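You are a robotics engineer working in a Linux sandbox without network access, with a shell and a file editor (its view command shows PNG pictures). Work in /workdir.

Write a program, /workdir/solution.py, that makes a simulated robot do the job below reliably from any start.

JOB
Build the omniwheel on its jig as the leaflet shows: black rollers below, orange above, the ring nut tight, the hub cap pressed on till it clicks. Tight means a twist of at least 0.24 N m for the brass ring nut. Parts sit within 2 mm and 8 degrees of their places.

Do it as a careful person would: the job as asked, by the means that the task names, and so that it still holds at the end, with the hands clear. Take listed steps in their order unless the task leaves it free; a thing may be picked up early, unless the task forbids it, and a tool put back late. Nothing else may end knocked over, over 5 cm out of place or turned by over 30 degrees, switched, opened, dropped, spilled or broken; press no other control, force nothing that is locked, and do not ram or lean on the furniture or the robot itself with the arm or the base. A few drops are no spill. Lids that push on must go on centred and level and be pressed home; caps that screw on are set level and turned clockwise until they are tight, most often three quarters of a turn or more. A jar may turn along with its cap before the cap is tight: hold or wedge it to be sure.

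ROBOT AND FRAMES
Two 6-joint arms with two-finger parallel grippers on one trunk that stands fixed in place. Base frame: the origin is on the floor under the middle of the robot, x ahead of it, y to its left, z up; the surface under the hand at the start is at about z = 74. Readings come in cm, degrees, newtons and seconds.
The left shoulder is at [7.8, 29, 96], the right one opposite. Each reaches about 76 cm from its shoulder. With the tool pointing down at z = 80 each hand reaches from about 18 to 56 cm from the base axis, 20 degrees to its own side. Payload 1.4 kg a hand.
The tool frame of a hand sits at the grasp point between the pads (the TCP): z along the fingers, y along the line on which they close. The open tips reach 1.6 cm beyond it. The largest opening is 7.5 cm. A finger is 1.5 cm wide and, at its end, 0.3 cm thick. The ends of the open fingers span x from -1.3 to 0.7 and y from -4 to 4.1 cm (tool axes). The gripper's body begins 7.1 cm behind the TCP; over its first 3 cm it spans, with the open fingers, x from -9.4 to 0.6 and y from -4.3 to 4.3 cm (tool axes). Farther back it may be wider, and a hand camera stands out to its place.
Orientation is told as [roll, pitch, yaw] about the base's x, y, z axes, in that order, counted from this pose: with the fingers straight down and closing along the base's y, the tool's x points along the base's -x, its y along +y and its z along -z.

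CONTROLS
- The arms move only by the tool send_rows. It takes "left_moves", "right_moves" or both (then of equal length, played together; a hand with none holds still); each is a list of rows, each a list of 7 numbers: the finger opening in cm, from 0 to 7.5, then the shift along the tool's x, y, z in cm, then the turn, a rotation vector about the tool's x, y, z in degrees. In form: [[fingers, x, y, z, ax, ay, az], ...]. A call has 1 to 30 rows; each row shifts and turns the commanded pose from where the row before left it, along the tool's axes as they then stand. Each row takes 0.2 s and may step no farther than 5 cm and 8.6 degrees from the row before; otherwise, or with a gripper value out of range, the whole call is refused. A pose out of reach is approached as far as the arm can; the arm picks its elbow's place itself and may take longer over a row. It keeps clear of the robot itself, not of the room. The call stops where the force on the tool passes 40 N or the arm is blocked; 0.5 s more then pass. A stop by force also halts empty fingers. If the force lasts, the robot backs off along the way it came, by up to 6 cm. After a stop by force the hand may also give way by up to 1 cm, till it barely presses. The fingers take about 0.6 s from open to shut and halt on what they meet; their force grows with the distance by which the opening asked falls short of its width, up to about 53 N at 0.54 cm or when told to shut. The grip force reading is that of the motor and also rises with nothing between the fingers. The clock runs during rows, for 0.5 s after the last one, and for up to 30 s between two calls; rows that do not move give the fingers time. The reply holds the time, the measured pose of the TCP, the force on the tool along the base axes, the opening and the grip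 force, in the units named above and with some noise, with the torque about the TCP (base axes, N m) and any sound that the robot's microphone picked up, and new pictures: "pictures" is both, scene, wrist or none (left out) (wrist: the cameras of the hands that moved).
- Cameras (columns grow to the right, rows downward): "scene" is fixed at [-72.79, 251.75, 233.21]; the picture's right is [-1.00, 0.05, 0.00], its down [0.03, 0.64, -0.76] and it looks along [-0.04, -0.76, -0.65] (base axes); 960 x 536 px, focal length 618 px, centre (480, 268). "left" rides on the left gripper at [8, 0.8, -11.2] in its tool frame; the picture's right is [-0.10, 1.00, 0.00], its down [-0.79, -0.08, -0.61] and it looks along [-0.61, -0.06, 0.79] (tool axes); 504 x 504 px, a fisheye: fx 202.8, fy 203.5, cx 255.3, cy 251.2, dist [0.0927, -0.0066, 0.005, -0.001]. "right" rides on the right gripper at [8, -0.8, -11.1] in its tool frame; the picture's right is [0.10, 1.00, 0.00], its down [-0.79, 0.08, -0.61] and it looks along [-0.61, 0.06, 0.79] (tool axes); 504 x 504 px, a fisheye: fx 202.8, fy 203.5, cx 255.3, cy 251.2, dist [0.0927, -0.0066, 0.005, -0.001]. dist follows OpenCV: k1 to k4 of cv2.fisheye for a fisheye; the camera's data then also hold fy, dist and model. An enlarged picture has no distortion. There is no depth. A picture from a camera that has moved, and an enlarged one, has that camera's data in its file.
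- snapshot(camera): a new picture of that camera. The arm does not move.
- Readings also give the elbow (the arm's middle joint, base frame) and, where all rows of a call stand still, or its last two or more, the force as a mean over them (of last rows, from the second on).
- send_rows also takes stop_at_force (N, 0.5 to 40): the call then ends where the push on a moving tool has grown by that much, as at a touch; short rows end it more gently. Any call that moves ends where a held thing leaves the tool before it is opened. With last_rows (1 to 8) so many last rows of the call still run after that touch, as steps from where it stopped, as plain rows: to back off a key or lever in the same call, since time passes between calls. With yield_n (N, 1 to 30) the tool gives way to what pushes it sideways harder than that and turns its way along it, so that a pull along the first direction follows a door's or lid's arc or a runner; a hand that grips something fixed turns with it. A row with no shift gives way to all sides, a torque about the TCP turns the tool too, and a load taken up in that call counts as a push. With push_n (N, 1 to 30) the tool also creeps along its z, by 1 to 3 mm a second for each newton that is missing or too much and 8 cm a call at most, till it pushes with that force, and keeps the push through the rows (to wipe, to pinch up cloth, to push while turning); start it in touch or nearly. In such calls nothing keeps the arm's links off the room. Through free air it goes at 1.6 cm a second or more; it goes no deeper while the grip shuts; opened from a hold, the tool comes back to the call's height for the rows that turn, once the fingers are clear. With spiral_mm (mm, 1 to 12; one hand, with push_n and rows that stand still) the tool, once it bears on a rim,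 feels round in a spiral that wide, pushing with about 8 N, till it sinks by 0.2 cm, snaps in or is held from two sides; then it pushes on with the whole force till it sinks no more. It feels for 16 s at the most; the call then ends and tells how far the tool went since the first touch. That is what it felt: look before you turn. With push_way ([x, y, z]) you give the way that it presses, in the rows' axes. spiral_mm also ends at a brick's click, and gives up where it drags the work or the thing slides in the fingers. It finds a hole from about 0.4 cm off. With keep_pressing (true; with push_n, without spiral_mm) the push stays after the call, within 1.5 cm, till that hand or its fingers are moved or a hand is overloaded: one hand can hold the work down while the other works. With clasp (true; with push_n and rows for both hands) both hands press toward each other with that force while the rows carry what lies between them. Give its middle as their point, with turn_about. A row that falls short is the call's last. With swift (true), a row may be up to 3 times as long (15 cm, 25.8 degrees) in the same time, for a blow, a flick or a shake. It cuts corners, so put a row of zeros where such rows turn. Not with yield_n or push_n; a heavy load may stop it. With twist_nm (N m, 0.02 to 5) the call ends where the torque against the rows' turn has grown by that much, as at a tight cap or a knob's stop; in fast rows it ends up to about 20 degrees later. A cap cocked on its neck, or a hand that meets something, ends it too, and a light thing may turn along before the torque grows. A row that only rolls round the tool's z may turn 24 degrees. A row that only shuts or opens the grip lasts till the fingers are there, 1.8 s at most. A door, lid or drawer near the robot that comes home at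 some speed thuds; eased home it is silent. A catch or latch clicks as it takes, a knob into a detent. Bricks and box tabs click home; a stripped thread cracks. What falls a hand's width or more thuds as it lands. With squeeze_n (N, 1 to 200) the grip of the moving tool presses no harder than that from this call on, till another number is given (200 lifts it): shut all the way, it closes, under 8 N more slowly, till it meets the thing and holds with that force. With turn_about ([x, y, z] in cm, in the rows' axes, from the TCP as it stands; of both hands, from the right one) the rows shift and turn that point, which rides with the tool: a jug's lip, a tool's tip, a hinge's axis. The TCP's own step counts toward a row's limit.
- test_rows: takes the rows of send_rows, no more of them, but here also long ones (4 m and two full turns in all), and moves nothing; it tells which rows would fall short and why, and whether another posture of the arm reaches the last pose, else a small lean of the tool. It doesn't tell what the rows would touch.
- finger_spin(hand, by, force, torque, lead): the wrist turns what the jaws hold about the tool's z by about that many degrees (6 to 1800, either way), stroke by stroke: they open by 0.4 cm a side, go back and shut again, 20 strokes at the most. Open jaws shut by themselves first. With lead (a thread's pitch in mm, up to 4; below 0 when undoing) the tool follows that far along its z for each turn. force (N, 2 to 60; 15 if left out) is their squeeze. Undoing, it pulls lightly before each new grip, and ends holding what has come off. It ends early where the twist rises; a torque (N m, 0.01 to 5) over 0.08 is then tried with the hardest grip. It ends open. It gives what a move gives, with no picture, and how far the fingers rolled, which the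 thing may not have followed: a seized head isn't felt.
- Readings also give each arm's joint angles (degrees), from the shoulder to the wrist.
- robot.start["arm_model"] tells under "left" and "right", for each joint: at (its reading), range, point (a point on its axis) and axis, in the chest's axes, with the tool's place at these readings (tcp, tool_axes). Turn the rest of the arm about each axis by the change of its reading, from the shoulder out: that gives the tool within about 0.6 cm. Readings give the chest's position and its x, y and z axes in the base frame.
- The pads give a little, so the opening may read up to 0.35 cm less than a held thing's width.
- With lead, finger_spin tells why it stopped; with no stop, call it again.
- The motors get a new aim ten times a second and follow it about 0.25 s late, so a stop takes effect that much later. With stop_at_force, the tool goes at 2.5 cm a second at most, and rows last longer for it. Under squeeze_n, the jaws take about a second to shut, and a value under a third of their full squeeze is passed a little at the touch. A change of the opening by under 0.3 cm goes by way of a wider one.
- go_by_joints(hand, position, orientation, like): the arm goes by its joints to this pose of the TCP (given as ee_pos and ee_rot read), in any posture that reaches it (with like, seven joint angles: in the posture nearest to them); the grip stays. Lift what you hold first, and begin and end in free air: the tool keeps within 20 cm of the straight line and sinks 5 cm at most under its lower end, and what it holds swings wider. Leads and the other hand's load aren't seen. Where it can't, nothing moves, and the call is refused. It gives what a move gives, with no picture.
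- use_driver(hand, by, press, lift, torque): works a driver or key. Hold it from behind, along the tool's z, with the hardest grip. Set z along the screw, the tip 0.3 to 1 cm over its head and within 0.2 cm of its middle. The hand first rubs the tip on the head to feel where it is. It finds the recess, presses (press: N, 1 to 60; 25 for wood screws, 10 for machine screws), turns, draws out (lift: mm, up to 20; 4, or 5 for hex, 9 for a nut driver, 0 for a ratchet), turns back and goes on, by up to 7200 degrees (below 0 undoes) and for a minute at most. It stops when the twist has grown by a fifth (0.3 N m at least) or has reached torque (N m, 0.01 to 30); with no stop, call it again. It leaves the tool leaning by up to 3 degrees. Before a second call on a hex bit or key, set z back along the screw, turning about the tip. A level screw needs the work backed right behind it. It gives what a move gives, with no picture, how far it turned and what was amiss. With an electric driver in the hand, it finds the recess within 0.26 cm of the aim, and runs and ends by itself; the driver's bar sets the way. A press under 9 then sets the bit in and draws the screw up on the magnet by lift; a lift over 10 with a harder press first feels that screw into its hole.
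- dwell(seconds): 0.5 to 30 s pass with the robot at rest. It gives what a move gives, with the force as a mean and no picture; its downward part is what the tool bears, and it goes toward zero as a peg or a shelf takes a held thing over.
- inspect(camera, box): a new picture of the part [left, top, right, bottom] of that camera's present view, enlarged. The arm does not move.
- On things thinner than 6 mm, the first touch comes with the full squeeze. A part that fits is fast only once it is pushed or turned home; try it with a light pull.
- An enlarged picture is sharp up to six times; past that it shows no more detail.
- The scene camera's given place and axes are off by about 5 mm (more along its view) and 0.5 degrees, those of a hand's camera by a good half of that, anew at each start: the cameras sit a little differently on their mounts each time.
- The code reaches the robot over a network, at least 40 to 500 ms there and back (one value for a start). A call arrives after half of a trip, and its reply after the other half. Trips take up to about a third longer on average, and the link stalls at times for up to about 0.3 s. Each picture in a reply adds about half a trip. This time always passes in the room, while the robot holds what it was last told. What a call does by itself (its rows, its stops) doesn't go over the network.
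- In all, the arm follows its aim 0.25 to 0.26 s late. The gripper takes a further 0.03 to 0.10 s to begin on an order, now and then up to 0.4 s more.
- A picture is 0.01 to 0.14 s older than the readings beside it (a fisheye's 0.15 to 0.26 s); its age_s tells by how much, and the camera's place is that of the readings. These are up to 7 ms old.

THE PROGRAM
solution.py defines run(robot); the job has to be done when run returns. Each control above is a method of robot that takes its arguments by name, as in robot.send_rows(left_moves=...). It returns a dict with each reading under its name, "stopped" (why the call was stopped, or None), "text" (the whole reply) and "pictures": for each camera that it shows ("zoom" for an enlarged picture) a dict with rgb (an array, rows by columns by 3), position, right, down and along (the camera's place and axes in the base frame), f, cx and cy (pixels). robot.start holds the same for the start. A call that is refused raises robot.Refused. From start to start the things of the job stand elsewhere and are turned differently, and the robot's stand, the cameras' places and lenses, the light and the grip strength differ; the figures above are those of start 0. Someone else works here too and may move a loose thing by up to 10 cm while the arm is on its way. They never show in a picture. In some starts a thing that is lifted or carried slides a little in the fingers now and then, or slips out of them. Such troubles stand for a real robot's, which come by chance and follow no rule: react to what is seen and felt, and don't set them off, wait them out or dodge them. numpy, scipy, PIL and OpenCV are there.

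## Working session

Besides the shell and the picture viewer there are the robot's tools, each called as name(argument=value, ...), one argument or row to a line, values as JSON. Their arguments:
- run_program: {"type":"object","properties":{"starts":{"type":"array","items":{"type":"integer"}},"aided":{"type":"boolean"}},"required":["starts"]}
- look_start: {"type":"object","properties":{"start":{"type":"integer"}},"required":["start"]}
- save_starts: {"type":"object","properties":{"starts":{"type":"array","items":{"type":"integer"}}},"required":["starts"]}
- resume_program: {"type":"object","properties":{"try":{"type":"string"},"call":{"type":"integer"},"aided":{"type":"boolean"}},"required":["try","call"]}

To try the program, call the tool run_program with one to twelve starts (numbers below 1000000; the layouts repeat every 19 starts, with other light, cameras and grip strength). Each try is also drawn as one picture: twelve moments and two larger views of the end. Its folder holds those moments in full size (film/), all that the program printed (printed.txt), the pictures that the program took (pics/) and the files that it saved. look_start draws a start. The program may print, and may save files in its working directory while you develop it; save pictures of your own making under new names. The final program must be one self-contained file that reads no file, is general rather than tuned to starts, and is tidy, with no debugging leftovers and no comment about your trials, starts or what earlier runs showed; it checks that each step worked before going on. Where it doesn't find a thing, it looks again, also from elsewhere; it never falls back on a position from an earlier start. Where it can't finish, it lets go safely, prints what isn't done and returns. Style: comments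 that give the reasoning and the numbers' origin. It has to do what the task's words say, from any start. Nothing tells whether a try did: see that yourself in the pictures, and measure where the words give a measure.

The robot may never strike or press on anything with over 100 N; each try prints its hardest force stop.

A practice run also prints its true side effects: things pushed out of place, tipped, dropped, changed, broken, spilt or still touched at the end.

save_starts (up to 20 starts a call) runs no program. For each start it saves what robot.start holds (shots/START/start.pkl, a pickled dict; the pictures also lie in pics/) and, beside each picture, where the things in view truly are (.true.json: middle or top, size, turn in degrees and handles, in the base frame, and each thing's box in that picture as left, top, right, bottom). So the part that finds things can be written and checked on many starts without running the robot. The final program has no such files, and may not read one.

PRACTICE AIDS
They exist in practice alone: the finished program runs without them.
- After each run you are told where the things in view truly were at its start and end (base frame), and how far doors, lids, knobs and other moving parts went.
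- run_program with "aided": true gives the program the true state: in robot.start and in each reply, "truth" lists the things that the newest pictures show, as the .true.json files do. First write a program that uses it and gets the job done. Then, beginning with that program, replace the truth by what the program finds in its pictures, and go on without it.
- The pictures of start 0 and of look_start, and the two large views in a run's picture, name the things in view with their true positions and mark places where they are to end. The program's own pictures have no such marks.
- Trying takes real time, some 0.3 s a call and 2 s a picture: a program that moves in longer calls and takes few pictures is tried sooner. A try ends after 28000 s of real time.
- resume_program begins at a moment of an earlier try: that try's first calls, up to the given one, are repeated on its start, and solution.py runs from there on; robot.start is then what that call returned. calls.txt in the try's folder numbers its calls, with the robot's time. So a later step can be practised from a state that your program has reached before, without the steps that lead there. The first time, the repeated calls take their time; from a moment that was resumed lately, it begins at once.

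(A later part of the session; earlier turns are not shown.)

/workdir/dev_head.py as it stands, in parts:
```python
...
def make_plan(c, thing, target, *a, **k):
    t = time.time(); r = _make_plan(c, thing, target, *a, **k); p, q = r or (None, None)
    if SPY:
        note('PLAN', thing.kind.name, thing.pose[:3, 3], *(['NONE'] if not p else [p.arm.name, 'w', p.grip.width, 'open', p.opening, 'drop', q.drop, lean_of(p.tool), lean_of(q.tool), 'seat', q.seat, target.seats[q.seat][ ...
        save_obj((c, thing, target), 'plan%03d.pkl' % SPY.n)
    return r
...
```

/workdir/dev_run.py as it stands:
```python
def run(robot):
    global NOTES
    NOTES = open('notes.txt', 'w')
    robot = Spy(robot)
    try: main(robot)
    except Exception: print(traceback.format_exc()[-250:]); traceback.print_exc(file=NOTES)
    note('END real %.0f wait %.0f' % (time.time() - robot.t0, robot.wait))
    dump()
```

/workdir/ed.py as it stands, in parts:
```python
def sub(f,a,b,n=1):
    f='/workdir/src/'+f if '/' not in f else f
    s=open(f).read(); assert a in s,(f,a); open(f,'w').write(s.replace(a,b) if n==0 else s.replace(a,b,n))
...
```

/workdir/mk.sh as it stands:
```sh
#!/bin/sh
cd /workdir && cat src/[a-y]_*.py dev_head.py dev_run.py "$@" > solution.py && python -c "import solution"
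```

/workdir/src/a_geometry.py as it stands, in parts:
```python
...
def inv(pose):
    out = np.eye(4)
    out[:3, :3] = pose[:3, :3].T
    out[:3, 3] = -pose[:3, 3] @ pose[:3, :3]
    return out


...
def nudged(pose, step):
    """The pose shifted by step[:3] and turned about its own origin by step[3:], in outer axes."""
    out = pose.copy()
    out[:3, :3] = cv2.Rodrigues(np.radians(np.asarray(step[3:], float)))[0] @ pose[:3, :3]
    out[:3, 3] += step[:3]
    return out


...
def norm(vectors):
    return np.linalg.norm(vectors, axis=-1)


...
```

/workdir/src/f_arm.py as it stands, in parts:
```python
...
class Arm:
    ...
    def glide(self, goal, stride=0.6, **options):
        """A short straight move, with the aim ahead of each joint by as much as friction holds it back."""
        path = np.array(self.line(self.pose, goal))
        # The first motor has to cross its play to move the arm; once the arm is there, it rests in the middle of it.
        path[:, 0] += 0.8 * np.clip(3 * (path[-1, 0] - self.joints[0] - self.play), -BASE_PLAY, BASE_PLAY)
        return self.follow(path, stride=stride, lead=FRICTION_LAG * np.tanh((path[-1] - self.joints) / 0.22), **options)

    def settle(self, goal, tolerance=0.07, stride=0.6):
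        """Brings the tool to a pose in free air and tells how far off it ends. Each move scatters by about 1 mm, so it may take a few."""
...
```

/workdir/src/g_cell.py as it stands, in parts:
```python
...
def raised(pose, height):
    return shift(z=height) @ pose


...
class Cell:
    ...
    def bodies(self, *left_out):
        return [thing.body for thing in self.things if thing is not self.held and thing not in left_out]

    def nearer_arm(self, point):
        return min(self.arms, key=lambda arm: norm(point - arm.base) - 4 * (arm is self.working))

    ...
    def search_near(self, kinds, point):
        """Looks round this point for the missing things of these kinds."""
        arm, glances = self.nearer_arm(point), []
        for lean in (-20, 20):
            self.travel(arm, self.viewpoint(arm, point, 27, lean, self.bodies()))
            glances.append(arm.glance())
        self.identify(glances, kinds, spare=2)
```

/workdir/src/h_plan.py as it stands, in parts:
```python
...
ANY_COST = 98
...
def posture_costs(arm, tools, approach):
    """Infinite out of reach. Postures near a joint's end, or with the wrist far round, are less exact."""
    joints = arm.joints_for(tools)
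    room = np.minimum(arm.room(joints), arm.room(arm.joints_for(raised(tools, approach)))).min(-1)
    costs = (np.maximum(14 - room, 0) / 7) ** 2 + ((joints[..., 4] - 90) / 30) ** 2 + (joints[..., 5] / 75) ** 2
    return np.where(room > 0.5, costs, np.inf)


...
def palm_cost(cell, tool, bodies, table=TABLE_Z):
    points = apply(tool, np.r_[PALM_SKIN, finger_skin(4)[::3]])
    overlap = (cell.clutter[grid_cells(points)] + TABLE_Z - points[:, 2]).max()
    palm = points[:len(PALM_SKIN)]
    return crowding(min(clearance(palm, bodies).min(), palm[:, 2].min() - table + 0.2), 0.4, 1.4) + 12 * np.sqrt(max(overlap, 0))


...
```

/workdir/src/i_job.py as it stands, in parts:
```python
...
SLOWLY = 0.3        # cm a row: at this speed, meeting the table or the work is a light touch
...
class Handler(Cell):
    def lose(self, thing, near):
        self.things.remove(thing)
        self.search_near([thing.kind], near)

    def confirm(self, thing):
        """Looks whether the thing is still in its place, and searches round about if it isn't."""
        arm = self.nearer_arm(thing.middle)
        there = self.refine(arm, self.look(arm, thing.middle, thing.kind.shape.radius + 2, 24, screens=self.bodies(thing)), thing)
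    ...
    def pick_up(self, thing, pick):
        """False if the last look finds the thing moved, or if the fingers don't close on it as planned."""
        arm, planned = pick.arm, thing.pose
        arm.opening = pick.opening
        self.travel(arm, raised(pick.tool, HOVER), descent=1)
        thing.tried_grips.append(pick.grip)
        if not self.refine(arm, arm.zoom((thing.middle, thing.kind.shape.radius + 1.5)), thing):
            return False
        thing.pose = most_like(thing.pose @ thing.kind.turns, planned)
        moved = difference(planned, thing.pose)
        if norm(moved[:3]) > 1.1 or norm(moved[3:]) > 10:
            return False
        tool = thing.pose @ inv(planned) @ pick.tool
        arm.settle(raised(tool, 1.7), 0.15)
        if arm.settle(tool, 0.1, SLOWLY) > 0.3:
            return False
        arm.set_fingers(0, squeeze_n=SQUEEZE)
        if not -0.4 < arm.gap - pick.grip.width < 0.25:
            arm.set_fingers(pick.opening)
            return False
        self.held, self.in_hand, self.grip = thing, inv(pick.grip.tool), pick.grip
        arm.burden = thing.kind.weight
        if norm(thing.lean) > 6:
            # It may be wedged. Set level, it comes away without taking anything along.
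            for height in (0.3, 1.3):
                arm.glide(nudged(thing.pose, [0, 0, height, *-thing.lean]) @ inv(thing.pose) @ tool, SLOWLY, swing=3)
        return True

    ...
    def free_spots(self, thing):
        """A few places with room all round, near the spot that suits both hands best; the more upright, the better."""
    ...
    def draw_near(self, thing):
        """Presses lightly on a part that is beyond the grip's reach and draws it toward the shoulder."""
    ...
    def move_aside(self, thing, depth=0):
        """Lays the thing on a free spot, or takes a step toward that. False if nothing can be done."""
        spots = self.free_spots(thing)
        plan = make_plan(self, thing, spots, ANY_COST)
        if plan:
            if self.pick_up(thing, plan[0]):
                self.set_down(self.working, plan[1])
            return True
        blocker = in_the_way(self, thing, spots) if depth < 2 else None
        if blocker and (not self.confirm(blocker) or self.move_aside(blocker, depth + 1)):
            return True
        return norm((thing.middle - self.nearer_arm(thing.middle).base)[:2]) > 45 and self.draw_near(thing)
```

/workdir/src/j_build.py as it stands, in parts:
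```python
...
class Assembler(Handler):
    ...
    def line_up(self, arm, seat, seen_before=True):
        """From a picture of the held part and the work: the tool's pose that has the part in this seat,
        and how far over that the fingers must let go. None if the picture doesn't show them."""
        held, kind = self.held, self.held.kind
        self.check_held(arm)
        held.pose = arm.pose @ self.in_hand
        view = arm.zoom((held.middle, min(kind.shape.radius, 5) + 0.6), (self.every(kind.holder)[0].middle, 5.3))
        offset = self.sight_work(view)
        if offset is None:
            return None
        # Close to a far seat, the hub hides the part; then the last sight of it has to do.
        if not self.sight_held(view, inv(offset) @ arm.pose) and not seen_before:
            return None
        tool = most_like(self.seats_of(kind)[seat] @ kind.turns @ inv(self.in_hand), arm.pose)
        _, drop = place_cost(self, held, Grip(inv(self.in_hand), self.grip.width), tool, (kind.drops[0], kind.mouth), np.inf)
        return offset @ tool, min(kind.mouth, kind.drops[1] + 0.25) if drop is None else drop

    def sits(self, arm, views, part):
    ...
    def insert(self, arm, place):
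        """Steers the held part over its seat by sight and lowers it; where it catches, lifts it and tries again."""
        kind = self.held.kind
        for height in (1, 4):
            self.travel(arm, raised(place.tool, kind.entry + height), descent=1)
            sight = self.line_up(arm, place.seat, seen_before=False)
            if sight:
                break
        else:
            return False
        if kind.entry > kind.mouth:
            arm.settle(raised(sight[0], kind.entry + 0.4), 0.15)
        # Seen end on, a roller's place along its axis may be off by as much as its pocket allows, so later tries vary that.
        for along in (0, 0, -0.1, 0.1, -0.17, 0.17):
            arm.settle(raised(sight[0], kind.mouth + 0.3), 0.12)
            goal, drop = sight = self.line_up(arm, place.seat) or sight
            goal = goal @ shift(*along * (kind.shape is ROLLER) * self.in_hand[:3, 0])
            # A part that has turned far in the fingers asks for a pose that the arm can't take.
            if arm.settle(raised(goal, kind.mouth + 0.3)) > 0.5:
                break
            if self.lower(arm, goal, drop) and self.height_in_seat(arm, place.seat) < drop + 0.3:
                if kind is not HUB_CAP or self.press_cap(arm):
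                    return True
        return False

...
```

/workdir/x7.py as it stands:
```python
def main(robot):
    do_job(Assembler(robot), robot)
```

```bash
cd /workdir && python - <<'EOF'
from ed import *
sub('src/i_job.py', '''            # It may be wedged. Set level, it comes away without taking anything along.
            for height in (0.3, 1.3):
                arm.glide(nudged(thing.pose, [0, 0, height, *-thing.lean]) @ inv(thing.pose) @ tool, SLOWLY, swing=3)
''', '''            # It may be wedged. Set level, if the hand has room for that, it comes away without taking anything along.
            level = nudged(thing.pose, [0, 0, 0, *-thing.lean]) @ inv(thing.pose) @ tool
            if posture_costs(arm, level[None], 1.3)[0] < np.inf and palm_cost(self, level, self.bodies()) < 5:
                tool = level
            for height in (0.3, 1.3):
                arm.glide(raised(tool, height), SLOWLY, swing=3)
''')
sub('src/i_job.py', '''        self.things.remove(thing)
        self.search_near([thing.kind], near)
''', '''        self.things.remove(thing)
        known = len(self.things)
        self.search_near([thing.kind], near)
        for found in self.things[known:]:
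            found.tried_grips = thing.tried_grips[-1:]
''')
sub('src/i_job.py', '''        spots = self.free_spots(thing)
        plan = make_plan(self, thing, spots, ANY_COST)
''', '''        distance = norm((thing.middle - self.nearer_arm(thing.middle).base)[:2])
        # Near the end of the reach only the fingertips get at a part, and each grip that fails pushes it farther off.
        if thing.tried_grips and distance > 60 and self.draw_near(thing):
            thing.tried_grips = []
            return True
        spots = self.free_spots(thing)
        plan = make_plan(self, thing, spots, ANY_COST)
''')
sub('src/i_job.py', '''        return norm((thing.middle - self.nearer_arm(thing.middle).base)[:2]) > 45 and self.draw_near(thing)''', '''        return distance > 45 and self.draw_near(thing)''')
sub('src/j_build.py', '''        return offset @ tool, min(kind.mouth, kind.drops[1] + 0.25) if drop is None else drop
''', '''        return offset @ tool, drop
''')
sub('src/j_build.py', '''            # A part that has turned far in the fingers asks for a pose that the arm can't take.
            if arm.settle(raised(goal, kind.mouth + 0.3)) > 0.5:
''', '''            # A part that has slid far in the fingers leaves them no room, or asks for a pose that the arm can't take.
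            if drop is None or arm.settle(raised(goal, kind.mouth + 0.3)) > 0.5:
''')
EOF
cat src/a_geometry.py src/b_shapes.py src/c_parts.py src/c_zhand.py
```

```text
from collections import namedtuple
from contextlib import suppress
from copy import copy
from itertools import product

import cv2
import numpy as np
from scipy.spatial.transform import Rotation

TABLE_Z = 74.0


class Unfinished(Exception):
    """The job can't go on; the text tells why."""


class Slipped(Exception):
    """The part is no longer between the fingers."""


# ---------------------------------------------------------------- poses (4 x 4, cm, degrees)

def shift(x=0.0, y=0.0, z=0.0):
    pose = np.eye(4)
    pose[:3, 3] = x, y, z
    return pose


def _turn(i, j, degrees):
    pose = np.eye(4)
    c, s = np.cos(np.radians(degrees)), np.sin(np.radians(degrees))
    pose[i, i], pose[i, j], pose[j, i], pose[j, j] = c, -s, s, c
    return pose


def rx(degrees):
    return _turn(1, 2, degrees)


def ry(degrees):
    return _turn(2, 0, degrees)


def rz(degrees):
    return _turn(0, 1, degrees)


def inv(pose):
    out = np.eye(4)
    out[:3, :3] = pose[:3, :3].T
    out[:3, 3] = -pose[:3, 3] @ pose[:3, :3]
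    return out


def apply(pose, points):
    return np.asarray(points, float) @ pose[:3, :3].T + pose[:3, 3]


def nudged(pose, step):
    """The pose shifted by step[:3] and turned about its own origin by step[3:], in outer axes."""
    out = pose.copy()
    out[:3, :3] = cv2.Rodrigues(np.radians(np.asarray(step[3:], float)))[0] @ pose[:3, :3]
    out[:3, 3] += step[:3]
    return out


def difference(start, goal):
    """The step for which nudged(start, step) is the goal."""
    turn = Rotation.from_matrix(goal[:3, :3] @ start[:3, :3].T).as_rotvec(degrees=True)
    return np.r_[goal[:3, 3] - start[:3, 3], turn]


def norm(vectors):
    return np.linalg.norm(vectors, axis=-1)


def unit(vectors):
    return vectors / np.maximum(norm(vectors), 1e-9)[..., None]


def yaw_of(pose):
    return np.degrees(np.arctan2(pose[1, 0], pose[0, 0]))


def tilt_of(pose):
    return np.degrees(np.arccos(np.clip(pose[2, 2], -1, 1)))


def wrapped(angle, period=360.0):
    return (angle + period / 2) % period - period / 2


# ---------------------------------------------------------------- solid models

EDGE_STEP = 0.1     # spacing of the points on a model's edges


class Section:
    """A flat figure (loops round its pieces and its holes) with a table of distances."""
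    CELL, BORDER = 0.02, 1.5

    def __init__(self, loops):
        self.low = np.vstack(loops).min(0) - self.BORDER
        size = ((np.vstack(loops).max(0) + self.BORDER - self.low) / self.CELL).astype(int) + 1
        mask = np.zeros(size[::-1], np.uint8)
        cv2.fillPoly(mask, [np.int32((loop - self.low) / self.CELL * 16) for loop in loops], 1, shift=4)
        self.table = self.CELL * (cv2.distanceTransform(1 - mask, cv2.DIST_L2, 5)
                                  - cv2.distanceTransform(mask, cv2.DIST_L2, 5) + 0.5)

    def distance(self, u, v):
        rows, columns = self.table.shape
        column = np.clip((u - self.low[0]) / self.CELL + 0.5, 0, columns - 1).astype(int)
        row = np.clip((v - self.low[1]) / self.CELL + 0.5, 0, rows - 1).astype(int)
        return self.table[row, column]


def along_path(corners):
    """Evenly spaced points on a chain of straight lines: rows of place and direction."""
    legs = np.diff(corners, axis=0)
    ends = np.r_[0, np.cumsum(norm(legs))]
    count = max(1, round(ends[-1] / EDGE_STEP))
    way = (np.arange(count) + 0.5) * ends[-1] / count
    leg = np.searchsorted(ends, way) - 1
    directions = unit(legs)[leg]
    return np.c_[corners[leg] + directions * (way - ends[leg])[:, None], directions]


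def around_loop(loop, z):
    return along_path(np.c_[np.r_[loop, loop[:1]], np.full(len(loop) + 1, z)])


def polar(radius, degrees):
    angles = np.radians(degrees)
    return radius * np.c_[np.cos(angles), np.sin(angles)]


def circle(radius):
    return polar(radius, np.arange(0, 360, 5))


def hexagon(across_flats):
    """Two of its flats face along x."""
    return polar(across_flats / np.sqrt(3), np.arange(30, 360, 60))


def rectangle(x0, x1, y0, y1):
    return np.array([[x0, y0], [x1, y0], [x1, y1], [x0, y1]], float)


class Prism:
    """A flat figure drawn out along z."""

    def __init__(self, loops, bottom, top, frame=np.eye(4)):
        self.section, self.bottom, self.top, self.frame = Section(loops), bottom, top, frame
        edges = [around_loop(loop, z) for loop in loops for z in (bottom, top)]
        for loop in loops:
            sides = unit(loop - np.roll(loop, 1, 0))
            sharp = (sides * np.roll(sides, -1, 0)).sum(1) < 0.8
            edges += [along_path(np.array([[x, y, bottom], [x, y, top]])) for x, y in loop[sharp]]
        self.edges = np.vstack(edges)

    def distance(self, points):
        x, y, z = np.moveaxis(points, -1, 0)
        return np.maximum(self.section.distance(x, y), np.maximum(self.bottom - z, z - self.top))

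    def outline(self, eye):
        return np.zeros((0, 6))


class Turned:
    """A body of revolution about z, from its outer profile of (radius, z) and its bore's radius."""

    def __init__(self, profile, bore=0.0, frame=np.eye(4)):
        profile = np.array(profile, float)
        self.frame = frame
        (first, bottom), (last, top) = profile[0], profile[-1]
        inner = bore or -1.0
        self.section = Section([np.r_[profile, [[inner, top], [inner, bottom]]]])
        rings = [(first, bottom), (last, top)] + ([(bore, bottom), (bore, top)] if bore else [])
        self.edges = np.vstack([around_loop(circle(radius), z) for radius, z in rings])
        self.flank = along_path(profile)

    def distance(self, points):
        x, y, z = np.moveaxis(points, -1, 0)
        return self.section.distance(np.hypot(x, y), z)

    def outline(self, eye):
        """Where the lines of sight from the eye graze the flank."""
        r, z, dr, dz = self.flank.T
        cosine = (r + dr / dz * (eye[2] - z)) / max(np.hypot(eye[0], eye[1]), 1e-6)
        grazed = np.abs(cosine) < 0.9
        sides = []
        for sign in (-1, 1):
            angle = np.arctan2(eye[1], eye[0]) + sign * np.arccos(np.clip(cosine, -1, 1))
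            c, s = np.cos(angle), np.sin(angle)
            points = np.c_[r * c, r * s, z]
            directions = unit(np.cross(np.c_[dz * c, dz * s, -dr], eye - points))
            sides.append(np.c_[points, directions][grazed])
        return np.vstack(sides)


class Lofted:
    """A body whose cross-sections are rectangles, from rows of (z, x0, x1, y0, y1) with rising z."""

    def __init__(self, sections, frame=np.eye(4)):
        self.sections, self.frame = np.array(sections, float), frame
        rings = np.array([np.c_[rectangle(*row[1:]), np.full(4, row[0])] for row in self.sections])
        self.edges = np.vstack([along_path(rings[:, corner]) for corner in range(4)]
                               + [around_loop(rings[-1, :, :2], rings[-1, 0, 2])])

    def bounds(self, z):
        return [np.interp(z, self.sections[:, 0], column) for column in self.sections.T[1:]]

    def distance(self, points):
        x, y, z = np.moveaxis(points, -1, 0)
        x0, x1, y0, y1 = self.bounds(z)
        return np.max([x0 - x, x - x1, y0 - y, y - y1, self.sections[0, 0] - z, z - self.sections[-1, 0]], axis=0)

    def outline(self, eye):
        return np.zeros((0, 6))

    def skin(self, heights, spacings):
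        """Points round the cross-sections at these heights."""
        points = []
        for z, spacing in np.broadcast(heights, spacings):
            corners = np.c_[rectangle(*self.bounds(z)), np.full(4, z)]
            for a, b in zip(corners, np.roll(corners, 1, 0)):
                points.extend(np.linspace(a, b, int(np.ceil(norm(b - a) / spacing)), endpoint=False))
        return np.array(points)


def moved_edges(pose, edges):
    return np.c_[apply(pose, edges[:, :3]), edges[:, 3:] @ pose[:3, :3].T]


class Shape:
    """A union of solids. Of the unseen ones only the outline of a round flank is looked for."""

    def __init__(self, *solids, unseen=()):
        self.solids = (*solids, *unseen)
        edges = np.vstack([moved_edges(solid.frame, solid.edges) for solid in solids])
        self.middle = (edges[:, :3].min(0) + edges[:, :3].max(0)) / 2
        self.radius = norm(edges[:, :3] - self.middle).max()
        # Where two solids merely join, half or all of a small ring round the edge is inside.
        first = unit(np.cross(edges[:, 3:], [0.36, 0.48, 0.8]))
        second = np.cross(edges[:, 3:], first)
        ring = np.stack([edges[:, :3] + a * first + b * second for a, b in polar(0.12, np.arange(0, 360, 10))])
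        buried = (self.distance(ring) < 0).mean(0)
        self.edges = edges[(np.abs(buried - 0.5) > 0.08) & (buried < 0.85)]

    def distance(self, points):
        """Signed distance from the surface; exact enough up to Section.BORDER."""
        return np.min([solid.distance(apply(inv(solid.frame), points)) for solid in self.solids], axis=0)

    def edges_from(self, eye):
        outlines = [moved_edges(solid.frame, solid.outline(apply(inv(solid.frame), eye))) for solid in self.solids]
        return np.vstack([self.edges] + outlines)


class Group:
    """Bodies that are fitted to a picture as one shape."""

    def __init__(self, bodies):
        self.bodies = bodies
        middles = np.array([apply(pose, shape.middle) for shape, pose in bodies])
        self.middle = middles.mean(0)
        self.radius = max(norm(middles - self.middle) + [shape.radius for shape, _ in bodies])

    def distance(self, points):
        return clearance(points, self.bodies)

    def edges_from(self, eye):
        return np.vstack([moved_edges(pose, shape.edges_from(apply(inv(pose), eye))) for shape, pose in self.bodies])


def clearance(points, bodies):
    """Each point's distance from the nearest of the bodies, which are pairs of shape and pose."""
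    gaps = np.full(points.shape[:-1], Section.BORDER)
    for shape, pose in bodies:
        offset = points - apply(pose, shape.middle)
        near = np.einsum("...i,...i", offset, offset) < (shape.radius + Section.BORDER) ** 2
        if near.any():
            gaps[near] = np.minimum(gaps[near], shape.distance(apply(inv(pose), points[near])))
    return gaps


# ---------------------------------------------------------------- the parts, measured in close-up pictures

DISC_RADIUS, POCKET_FLOOR, POCKET_HALF = 4.8, 2.855, 1.2
AXLE_RADIUS, SLOT_HALF, SLOT_END, SLOT_DEPTH = 4.0, 0.3, 1.68, 0.46
BORE, PIN_RADIUS = 2.25, 0.18


def star(slots, turned=0):
    """A disc's outline: six pockets, the first along x, with or without the slots for the pins."""
    wall = [(POCKET_FLOOR, POCKET_HALF)]
    if slots:
        inner, outer = AXLE_RADIUS - SLOT_HALF, AXLE_RADIUS + SLOT_HALF
        wall += [(inner, POCKET_HALF), (inner, SLOT_END), (outer, SLOT_END), (outer, POCKET_HALF)]
    wall = np.array(wall)
    corner = np.degrees(np.arcsin(POCKET_HALF / DISC_RADIUS))
    next_wall = (wall[::-1] * [1, -1]) @ rz(60)[:2, :2].T
    sixth = np.r_[wall, polar(DISC_RADIUS, np.linspace(corner, 60 - corner, 9)), next_wall]
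    return [np.vstack([sixth @ rz(turned + 60 * k)[:2, :2].T for k in range(6)]), hexagon(BORE)]


def slotted_layer(bottom, top, turned=0):
    return Prism(star(False, turned), bottom, top - SLOT_DEPTH), Prism(star(True, turned), top - SLOT_DEPTH, top)


JIG = Shape(Prism([rectangle(-5, 5, -5.5, 5.5)], 0, 0.8), Turned([(2.8, 0.8), (2.8, 2.4)]),
            Prism([circle(2.8), hexagon(3.8)], 2.4, 3.0, rz(30)))
JIG.edges = JIG.edges[(norm(JIG.edges[:, :2]) > 2.5) | (JIG.edges[:, 2] > 2.99)]    # of the socket, only the rim is crisp
GREY = Shape(*slotted_layer(0, 1.3))
WHITE = Shape(Prism(star(False), 0, 0.85), *slotted_layer(0.85, 2.15, 30))
BLUE = Shape(Prism(star(False, 30), 0, 0.9), Prism([circle(1.9), hexagon(BORE)], 0.9, 2.5))
HUB = Shape(Prism([hexagon(3.4)], 0, 0.62), Prism([hexagon(2.2)], 0.62, 5.5), Turned([(0.77, 5.5), (0.77, 8.18), (0.65, 8.32)]))
# A roller's axis is its x. The steel pins mirror their surroundings, so their ends aren't looked for.
BARREL = Turned([(1 - 0.115 * z ** 2, z) for z in np.linspace(-1.07, 1.07, 12)], frame=ry(90))
ROLLER = Shape(BARREL, unseen=[Turned([(PIN_RADIUS, -1.6), (PIN_RADIUS, 1.6)], frame=ry(90))])
NUT = Shape(Turned([(1.68, 0), (1.68, 0.9)], 0.835))
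CAP = Shape(Turned([(1.2, 0), (1.2, 0.6)], 0.8), Turned([(1.2, 0.6), (1.2, 1.04), (1.06, 1.2)]))
RIBS = (-4.3, -1.5, 1.5, 4.3)
RACK = Shape(Prism([rectangle(-5.55, 5.55, -7.15, 7.15)], 0, 0.4),
             Prism([rectangle(x - 0.2, x + 0.2, -6, 6) for x in RIBS], 0.4, 1.5),
             unseen=[Prism([rectangle(x - 0.2, x + 0.2, y - 0.55, y + 0.55) for x in RIBS for y in (-5, 0, 5)], 1.5, 1.85)])


# ---------------------------------------------------------------- the hand, in its tool frame

DOWN = np.diag([-1.0, 1.0, -1.0, 1.0])      # the tool with roll, pitch and yaw at zero
TIP, WIDEST = 1.6, 7.5
# A finger with its pad at y = 0, fitted to the hand cameras' pictures: a wedge whose back slopes by 41 degrees.
FINGER_SOLID = Lofted([(-5.4, -6.52, 0.6, 0.32, 2.505), (-0.98, -2.85, 0.6, 0.069, 0.717), (TIP, -0.62, 0.6, 0, 0.277)])
FINGER_ROOT = Lofted([(-8.0, -9.4, 0.7, 0.3, 2.9), (-6.2, -9.4, 0.7, 0.3, 2.9), (-5.4, -6.5, 0.6, 0.3, 2.5)])
FINGER = Shape(FINGER_SOLID, unseen=[FINGER_ROOT])
PALM = Shape(Lofted([(-11, -9.4, 0.9, -4.5, 4.5), (-6.9, -9.4, 0.9, -4.5, 4.5)]),      # the gripper's body
             Lofted([(-27, -7.8, -1.0, -3.4, 3.4), (-11, -7.8, -1.0, -3.4, 3.4)]))     # the wrist
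CAMERA_BOX = Shape(Lofted([(-15, -1, 10.2, -2.6, 2.6), (-12, 5.5, 10.5, -2.6, 2.6), (-9.8, 8, 9.7, -2.6, 2.6)]))
FINGER_SKIN = np.r_[FINGER_SOLID.skin([TIP, 1.3, 0.9, 0.5, 0, -0.5, -1, -1.8, -2.7, -3.6, -4.5],
                                      [0.25, 0.3, 0.4, 0.5, 0.5, 0.6, 0.7, 0.9, 1, 1, 1]),
                    FINGER_ROOT.skin([-5.4, -6.2, -8], 1.2), [(-9.4, y, -4.85) for y in (0.3, 1.6, 2.9)]]
PALM_SKIN = np.r_[PALM.solids[0].skin([-6.9, -9, -11], 1.5), PALM.solids[1].skin(np.arange(-27, -11, 2.6), 2.3),
                  [(x, y, -6.9) for x in np.arange(-8, 0.5, 1.2) for y in (-1.2, 0, 1.2)],
                  CAMERA_BOX.solids[0].skin([-15, -13.5, -12, -11, -9.8], 1.8)]
MIRROR = np.diag([1.0, -1.0, 1.0, 1.0])
OPEN_FINGERS = Shape(*[Lofted(FINGER_SOLID.sections, side @ shift(y=WIDEST / 2)) for side in (np.eye(4), MIRROR)])


def hand_bodies(tool, gap):
    """The parts of a hand that can stand in its own camera's view."""
    return [(FINGER, tool @ shift(y=gap / 2)), (FINGER, tool @ MIRROR @ shift(y=gap / 2)), (PALM, tool)]


def finger_skin(gap):
    one = FINGER_SKIN + [0, gap / 2, 0]
    return np.r_[one, one * [1, -1, 1]]
```

```bash
cd /workdir && cat src/d_vision.py src/e_colours.py
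```

```text
# ---------------------------------------------------------------- pictures

class Camera:
    """A picture's lens at a pose (x right, y down, z ahead). hand: the bodies of the hand that carries it."""

    def __init__(self, picture, pose, hand=()):
        self.pose, self.hand = pose, list(hand)
        self.focal = np.array([picture["f"], picture.get("fy", picture["f"])])
        self.centre = np.array([picture["cx"], picture["cy"]]) - 0.5
        self.fisheye = picture.get("dist")
        self.size = np.array(picture["rgb"].shape[1::-1])

    def _bent(self, angle):
        return angle * np.polyval(np.r_[self.fisheye[::-1], 1], angle ** 2)

    def pixels(self, points):
        local = apply(inv(self.pose), points)
        if self.fisheye is None:
            return self.centre + self.focal * local[..., :2] / np.maximum(local[..., 2:], 1e-3)
        angle = np.arctan2(norm(local[..., :2]), local[..., 2])
        return self.centre + self.focal * unit(local[..., :2]) * self._bent(np.minimum(angle, 1.6))[..., None]

    def rays(self, pixels):
        flat = (np.asarray(pixels, float) - self.centre) / self.focal
        if self.fisheye is not None:
            angles = np.linspace(0, 1.5, 300)
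            flat = unit(flat) * np.tan(np.interp(norm(flat), self._bent(angles), angles))[..., None]
        return unit(np.concatenate([flat, np.ones_like(flat[..., :1])], -1)) @ self.pose[:3, :3].T

    def on_plane(self, pixels, z):
        rays, eye = self.rays(pixels), self.pose[:3, 3]
        return eye + rays * (z - eye[2]) / np.minimum(rays[..., 2:], -1e-3)

    def shows(self, pixels, border=3):
        return ((pixels > border) & (pixels < self.size - 1 - border)).all(-1)

    def facing(self, centre, offsets):
        """Points at these offsets from the centre, in the plane that faces the camera."""
        sight = unit(centre - self.pose[:3, 3])
        across = unit(np.cross(sight, self.pose[:3, 1]))
        return centre + offsets @ [across, np.cross(sight, across)]

    def scale_at(self, point):
        """Pixels per cm."""
        return self.focal[0] / norm(point - self.pose[:3, 3])


class View(Camera):
    """A picture with its camera."""

    def __init__(self, picture, pose, hand=()):
        super().__init__(picture, pose, hand)
        self.rgb = picture["rgb"]
        self.smooth = cv2.GaussianBlur(self.rgb.astype(np.float32), (0, 0), 0.9)
        # Slopes are scaled by the brightness round about, so that edges in the shade count too.
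        gain = 1 / np.sqrt(cv2.GaussianBlur(self.smooth.mean(2), (0, 0), 6) + 10)[..., None]
        self.slope_x = cv2.Sobel(self.smooth, cv2.CV_32F, 1, 0) / 8 * gain
        self.slope_y = cv2.Sobel(self.smooth, cv2.CV_32F, 0, 1) / 8 * gain

    def move(self, motion):
        self.pose = motion @ self.pose
        self.hand = [(shape, motion @ pose) for shape, pose in self.hand]

    def edge_strength(self, pixels, normals):
        """Colour change along the normals, less part of that across them. pixels: n x m x 2."""
        grid = pixels.astype(np.float32)
        dx, dy = (cv2.remap(slope, grid, None, cv2.INTER_LINEAR) for slope in (self.slope_x, self.slope_y))
        nx, ny = normals[:, None, :1], normals[:, None, 1:]
        return norm(dx * nx + dy * ny), norm(dx * ny - dy * nx)


FAINT_EDGE = 0.22   # slope at which an edge counts by half; the cameras' grain gives about 0.08
SIGHT_STEPS = np.cumsum(np.linspace(0.08, 0.45, 44))


def edge_weight(along, across):
    square = np.maximum(along ** 2 - 3 * across ** 2, 0)
    return square / (along ** 2 + FAINT_EDGE ** 2)


def visible_edges(view, shape, pose, others=(), most=700):
    """The shape's edges (in its own frame) that neither it nor the other bodies hide."""
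    eye = view.pose[:3, 3]
    edges = shape.edges_from(apply(inv(pose), eye))
    edges = edges[view.shows(view.pixels(apply(pose, edges[:, :3])))]
    if len(edges) > most:
        edges = edges[np.linspace(0, len(edges) - 1, most).astype(int)]
    points = apply(pose, edges[:, :3])
    sight = points[:, None] + unit(eye - points)[:, None] * SIGHT_STEPS[:, None]
    return edges[(clearance(sight, [(shape, pose), *view.hand, *others]) > -0.025).all(1)]


def projected(view, edges, pose):
    """Pixels of the edge points and the edges' normals in the picture."""
    edges = moved_edges(pose, edges)
    pixels = view.pixels(edges[:, :3])
    return pixels, unit(view.pixels(edges[:, :3] + 0.01 * edges[:, 3:]) - pixels)[:, ::-1] * [1, -1]


def edge_candidates(view, pixels, normals, reach):
    """For each point, offsets along its normal and a weight that is above zero at edges only."""
    offsets = np.arange(-np.ceil(reach) - 1, np.ceil(reach) + 2)
    along, across = view.edge_strength(pixels[:, None] + normals[:, None] * offsets[:, None], normals)
    before, here, after = along[:, :-2], along[:, 1:-1], along[:, 2:]
    peak = (here > before) & (here >= after)
    fraction = np.where(peak, (after - before) / np.maximum(2 * (2 * here - before - after), 1e-9), 0)
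    return offsets[1:-1] + fraction, peak * edge_weight(here, across[:, 1:-1])


class Fit:
    """A fitted pose. support: the share of the visible edges that the picture bears out."""

    def __init__(self, pose, covariance, support=0.0):
        self.pose, self.covariance, self.support = pose, covariance, support


def edge_evidence(view, edges, pose, window):
    """The picture's edges near each model point, and how that point moves across them with the pose."""
    pixels, normals = projected(view, edges, pose)
    slopes = np.stack([((view.pixels(apply(nudged(pose, step), edges[:, :3])) - pixels) * normals).sum(1)
                       for step in 0.01 * np.eye(6)], 1) / 0.01
    return (*edge_candidates(view, pixels, normals, 3 * window), slopes)


def fit_pose(views, shape, pose, spread, others=(), reach=0.2):
    """Draws the shape's edges onto those of one or more pictures, from a pose that is within reach cm of them.

    spread: how far off that pose may be, as six standard deviations in the outer axes or as their
    covariance. Each model point weighs all picture edges near it, in a window that narrows from round to round.
    """
    views = views if isinstance(views, list) else [views]
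    expected, spread = pose, np.asarray(spread, float)
    covariance = spread if spread.ndim == 2 else np.diag(spread ** 2)
    prior = np.linalg.inv(covariance)
    widest = max(2.0, reach * views[0].scale_at(apply(pose, shape.middle)))
    for round_, window in enumerate(np.r_[np.geomspace(widest, 1.0, 7), 1.0]):
        if round_ % 3 == 0:
            in_sight = [(view, visible_edges(view, shape, pose, others)) for view in views]
            in_sight = [(view, edges) for view, edges in in_sight if len(edges) >= 12]
            if not in_sight:
                return Fit(pose, covariance)
        offsets, strengths, slopes = map(np.vstack, zip(*[edge_evidence(view, edges, pose, window) for view, edges in in_sight]))
        step, so_far = np.zeros(6), difference(expected, pose)
        for _ in range(5):
            nearness = strengths * np.exp(-0.5 * ((offsets - (slopes @ step)[:, None]) / window) ** 2)
            # Neighbouring points err alike, so all of them together count as some thirty measurements.
            weights = nearness / (nearness.sum(1, keepdims=True) + 0.2) / window ** 2 * 30 / max(len(slopes), 100)
            information = slopes.T @ (slopes * weights.sum(1, keepdims=True))
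            step = np.linalg.solve(information + prior, slopes.T @ (weights * offsets).sum(1) - prior @ so_far)
        pose = nudged(pose, step)
    return Fit(pose, np.linalg.inv(information + prior), nearness.max(1).mean())


def best_of(fits):
    return max(fits, key=lambda fit: fit.support)


def slide_search(view, shape, poses, reach, others=(), keep=3):
    """Slides the edges of each pose over the picture by up to reach cm; gives the best poses."""
    middle = apply(poses[0], shape.middle)
    scale = view.scale_at(middle)
    cell = max(2, round(0.1 * scale))
    span = int(reach * scale / cell) + 1
    maps = []
    for nx, ny in polar(1, np.arange(0, 180, 22.5)).astype(np.float32):
        along = norm(view.slope_x * nx + view.slope_y * ny)
        weight = edge_weight(along / 2, norm(view.slope_x * ny - view.slope_y * nx) / 2)
        small = cv2.resize(weight, None, fx=1 / cell, fy=1 / cell, interpolation=cv2.INTER_AREA)
        # Taking off the wider surroundings keeps clutter from attracting the model.
        maps.append(np.pad(cv2.GaussianBlur(small, (0, 0), 0.8) - 0.7 * cv2.GaussianBlur(small, (0, 0), 4), span + 1))
    windows = np.lib.stride_tricks.sliding_window_view(np.array(maps), (2 * span + 1,) * 2, axis=(1, 2))
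    found = []
    for pose in poses:
        edges = visible_edges(view, shape, pose, others, most=350)
        if len(edges) < 12:
            continue
        pixels, normals = projected(view, edges, pose)
        layer = np.round(np.degrees(np.arctan2(normals[:, 1], normals[:, 0])) / 22.5).astype(int) % 8
        column, row = ((pixels + 0.5) / cell).astype(int).T + 1
        score = windows[layer, row, column].mean(0)
        down, right = np.array(np.unravel_index(score.argmax(), score.shape)) - span
        middle = apply(pose, shape.middle)
        there = view.on_plane(view.pixels(middle) + cell * np.array([right, down]), middle[2])
        found.append((score.max(), shift(*(there - middle)) @ pose))
    return [pose for _, pose in sorted(found, key=lambda entry: -entry[0])[:keep]] or poses[:1]


def best_fit(view, shape, poses, spread, reach, others=()):
    """The best supported fit that is within reach cm of one of the poses."""
    starts = slide_search(view, shape, poses, reach, others)
    return best_of(fit_pose(view, shape, start, spread, others, 0.25) for start in starts)


def own_pixels(view, shape, pose, others=()):
    """Rows and columns of a sample of the pixels that would show this body."""
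    middle, eye = apply(pose, shape.middle), view.pose[:3, 3]
    plane = view.facing(middle, shape.radius * np.mgrid[-1:1:22j, -1:1:22j].reshape(2, -1).T)
    sight = plane[:, None] + unit(plane - eye)[:, None] * np.arange(-shape.radius - 8, shape.radius, 0.25)[:, None]
    inside = clearance(sight, [(shape, pose)]) < -0.05
    hidden = np.cumsum(clearance(sight, [*view.hand, *others]) < 0, axis=1) > 0
    pixels = view.pixels(plane[(inside & ~hidden).any(1)])
    return tuple(np.round(pixels[view.shows(pixels)]).astype(int).T[::-1])


# ---------------------------------------------------------------- colours, and the table seen from above

TABLE_TINT = np.array([0.76, 1.0, 0.88])    # the green mat's colour, where the white disc is neutral
GRID_STEP = 0.5
GRID_X, GRID_Y = np.arange(10, 92, GRID_STEP), np.arange(-62, 62, GRID_STEP)
GRID = np.stack(np.meshgrid(GRID_X, GRID_Y, [TABLE_Z], indexing="ij"), -1)[:, :, 0]
WITHIN_REACH = (np.hypot(GRID[..., 0] - 6, np.abs(GRID[..., 1]) - 30) < 79) & (np.abs(GRID[..., 1]) < 59)
LEVELS = np.arange(0.9, 10, 1.0)            # heights over the table at which the pictures are laid together


def blurred(image, pixels):
    return cv2.GaussianBlur(image.astype(np.float32), (0, 0), pixels)


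def mat_colour(view):
    """The mat's colour in a wide picture. It stands for the light and the camera's colour cast."""
    pixels = view.pixels(GRID[24:130:2, 36:-36:2]).reshape(-1, 2)
    column, row = pixels[view.shows(pixels)].astype(int).T
    colours = view.smooth[row, column]
    return np.median(colours[(colours[:, 1] > 1.08 * colours[:, 0]) & (colours[:, 1] > 50)], axis=0)


def colour_masks(view, mat):
    """Where the picture has each of the parts' colours. The limits lie halfway between their measured values."""
    hue, saturation, value = cv2.split(cv2.cvtColor(np.float32(view.smooth / mat * TABLE_TINT), cv2.COLOR_RGB2HSV))
    hue = wrapped(hue - 150) + 150
    green = (np.abs(hue - 150) < 22) & (saturation > 0.15) & (value > 0.4)
    light = (cv2.blur(value * green, (71, 71)) + 0.01) / (cv2.blur(np.float32(green), (71, 71)) + 0.01)
    value = value / light
    plain = ~green & (saturation < 0.3)
    vivid = saturation > 0.42
    white = plain & (value > 1.15) & (saturation < 0.07)
    return {"green": green,
            "plain": plain,
            "black": plain & (value < 0.58),
            "dark": plain & (value < 0.85),
            "steel": plain & (value > 0.58),
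            "grey": plain & (value > 0.58) & ~white,
            "white": white,
            "red": vivid & (hue < 10),
            "orange": vivid & (hue >= 10) & (hue < 32),
            "brass": vivid & (hue >= 32) & (hue < 70),
            "blue": vivid & (np.abs(hue - 219) < 20)}


def outlines_of(camera, bodies, brush=7):
    """A mask of the convex outlines of the bodies' solids, drawn with a brush so many pixels wide."""
    mask = np.zeros(camera.size[::-1], np.uint8)
    for shape, pose in bodies:
        for solid in shape.solids:
            pixels = camera.pixels(apply(pose @ solid.frame, solid.edges[:, :3]))
            if camera.shows(pixels).any():
                cv2.fillConvexPoly(mask, cv2.convexHull(np.int32(pixels)), 1)
    return cv2.dilate(mask, np.ones((brush, brush), np.uint8)) > 0


def open_sight(camera):
    """The part of a wide picture that is neither the hand itself nor the lens's rim."""
    mask = np.zeros(camera.size[::-1], np.uint8)
    cv2.circle(mask, tuple(int(v) for v in camera.size // 2), int(camera.size[0] * 0.478), 1, -1)
    return (mask > 0) & ~outlines_of(camera, camera.hand)


def from_above(view, masks, height):
    """The masks as they fall on the plane at this height over the table."""
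    pixels = np.float32(view.pixels(GRID + [0, 0, height]))
    return [cv2.remap(np.float32(mask), pixels, None, cv2.INTER_LINEAR) for mask in masks]


def ring_mean(image, inner, outer):
    """The mean over a ring round each place of a picture from above."""
    steps = np.arange(-int(outer / GRID_STEP), int(outer / GRID_STEP) + 1) * GRID_STEP
    radius = np.hypot(*np.meshgrid(steps, steps))
    ring = np.float32((radius >= inner) & (radius <= outer))
    return cv2.filter2D(image, -1, ring / ring.sum())


class Glance:
    """A wide picture, sorted into colours."""

    def __init__(self, view):
        self.view, self.mat, self.sight = view, mat_colour(view), open_sight(view)
        self.masks = colour_masks(view, self.mat)


def likely_places(glances, colour, look, floors=(0,), region=WITHIN_REACH, known=()):
    """Where a thing of this colour and look may stand, the likeliest first. The known bodies don't count.

    Laid together on a plane at the right height, the pictures agree on a patch of its colour.
    """
    masks = [(glance.view, glance.masks[colour], glance.sight & ~outlines_of(glance.view, known, 3)) for glance in glances]
    scores = []
    for floor in floors:
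        score = 1.0
        for height, inner, outer in look.spots:
            hits, seen = np.sum([from_above(view, [mask & sight, sight], floor + height) for view, mask, sight in masks], axis=0)
            share = hits / (seen + 0.5)
            score = np.minimum(score, ring_mean(share, 0, inner) - ring_mean(share, outer, outer + 1))
        scores.append(blurred(score, 0.7))
    score = np.max(scores, axis=0)
    size = 2 * round(0.75 * look.spots[0][2] / GRID_STEP) + 1
    top = (score == cv2.dilate(score, np.ones((size, size), np.uint8))) & (score > 0.15) & region
    places = GRID[top] + np.outer(np.array(floors)[np.argmax(scores, axis=0)[top]], [0, 0, 1])
    return places[np.argsort(-score[top])]
```

```bash
cd /workdir && ./mk.sh x7.py && rm -rf old/src_039 && cp -r src old/src_039 && df -h . | tail -1
```

```text
/dev/vda        252G   12G   70G  15% /
```

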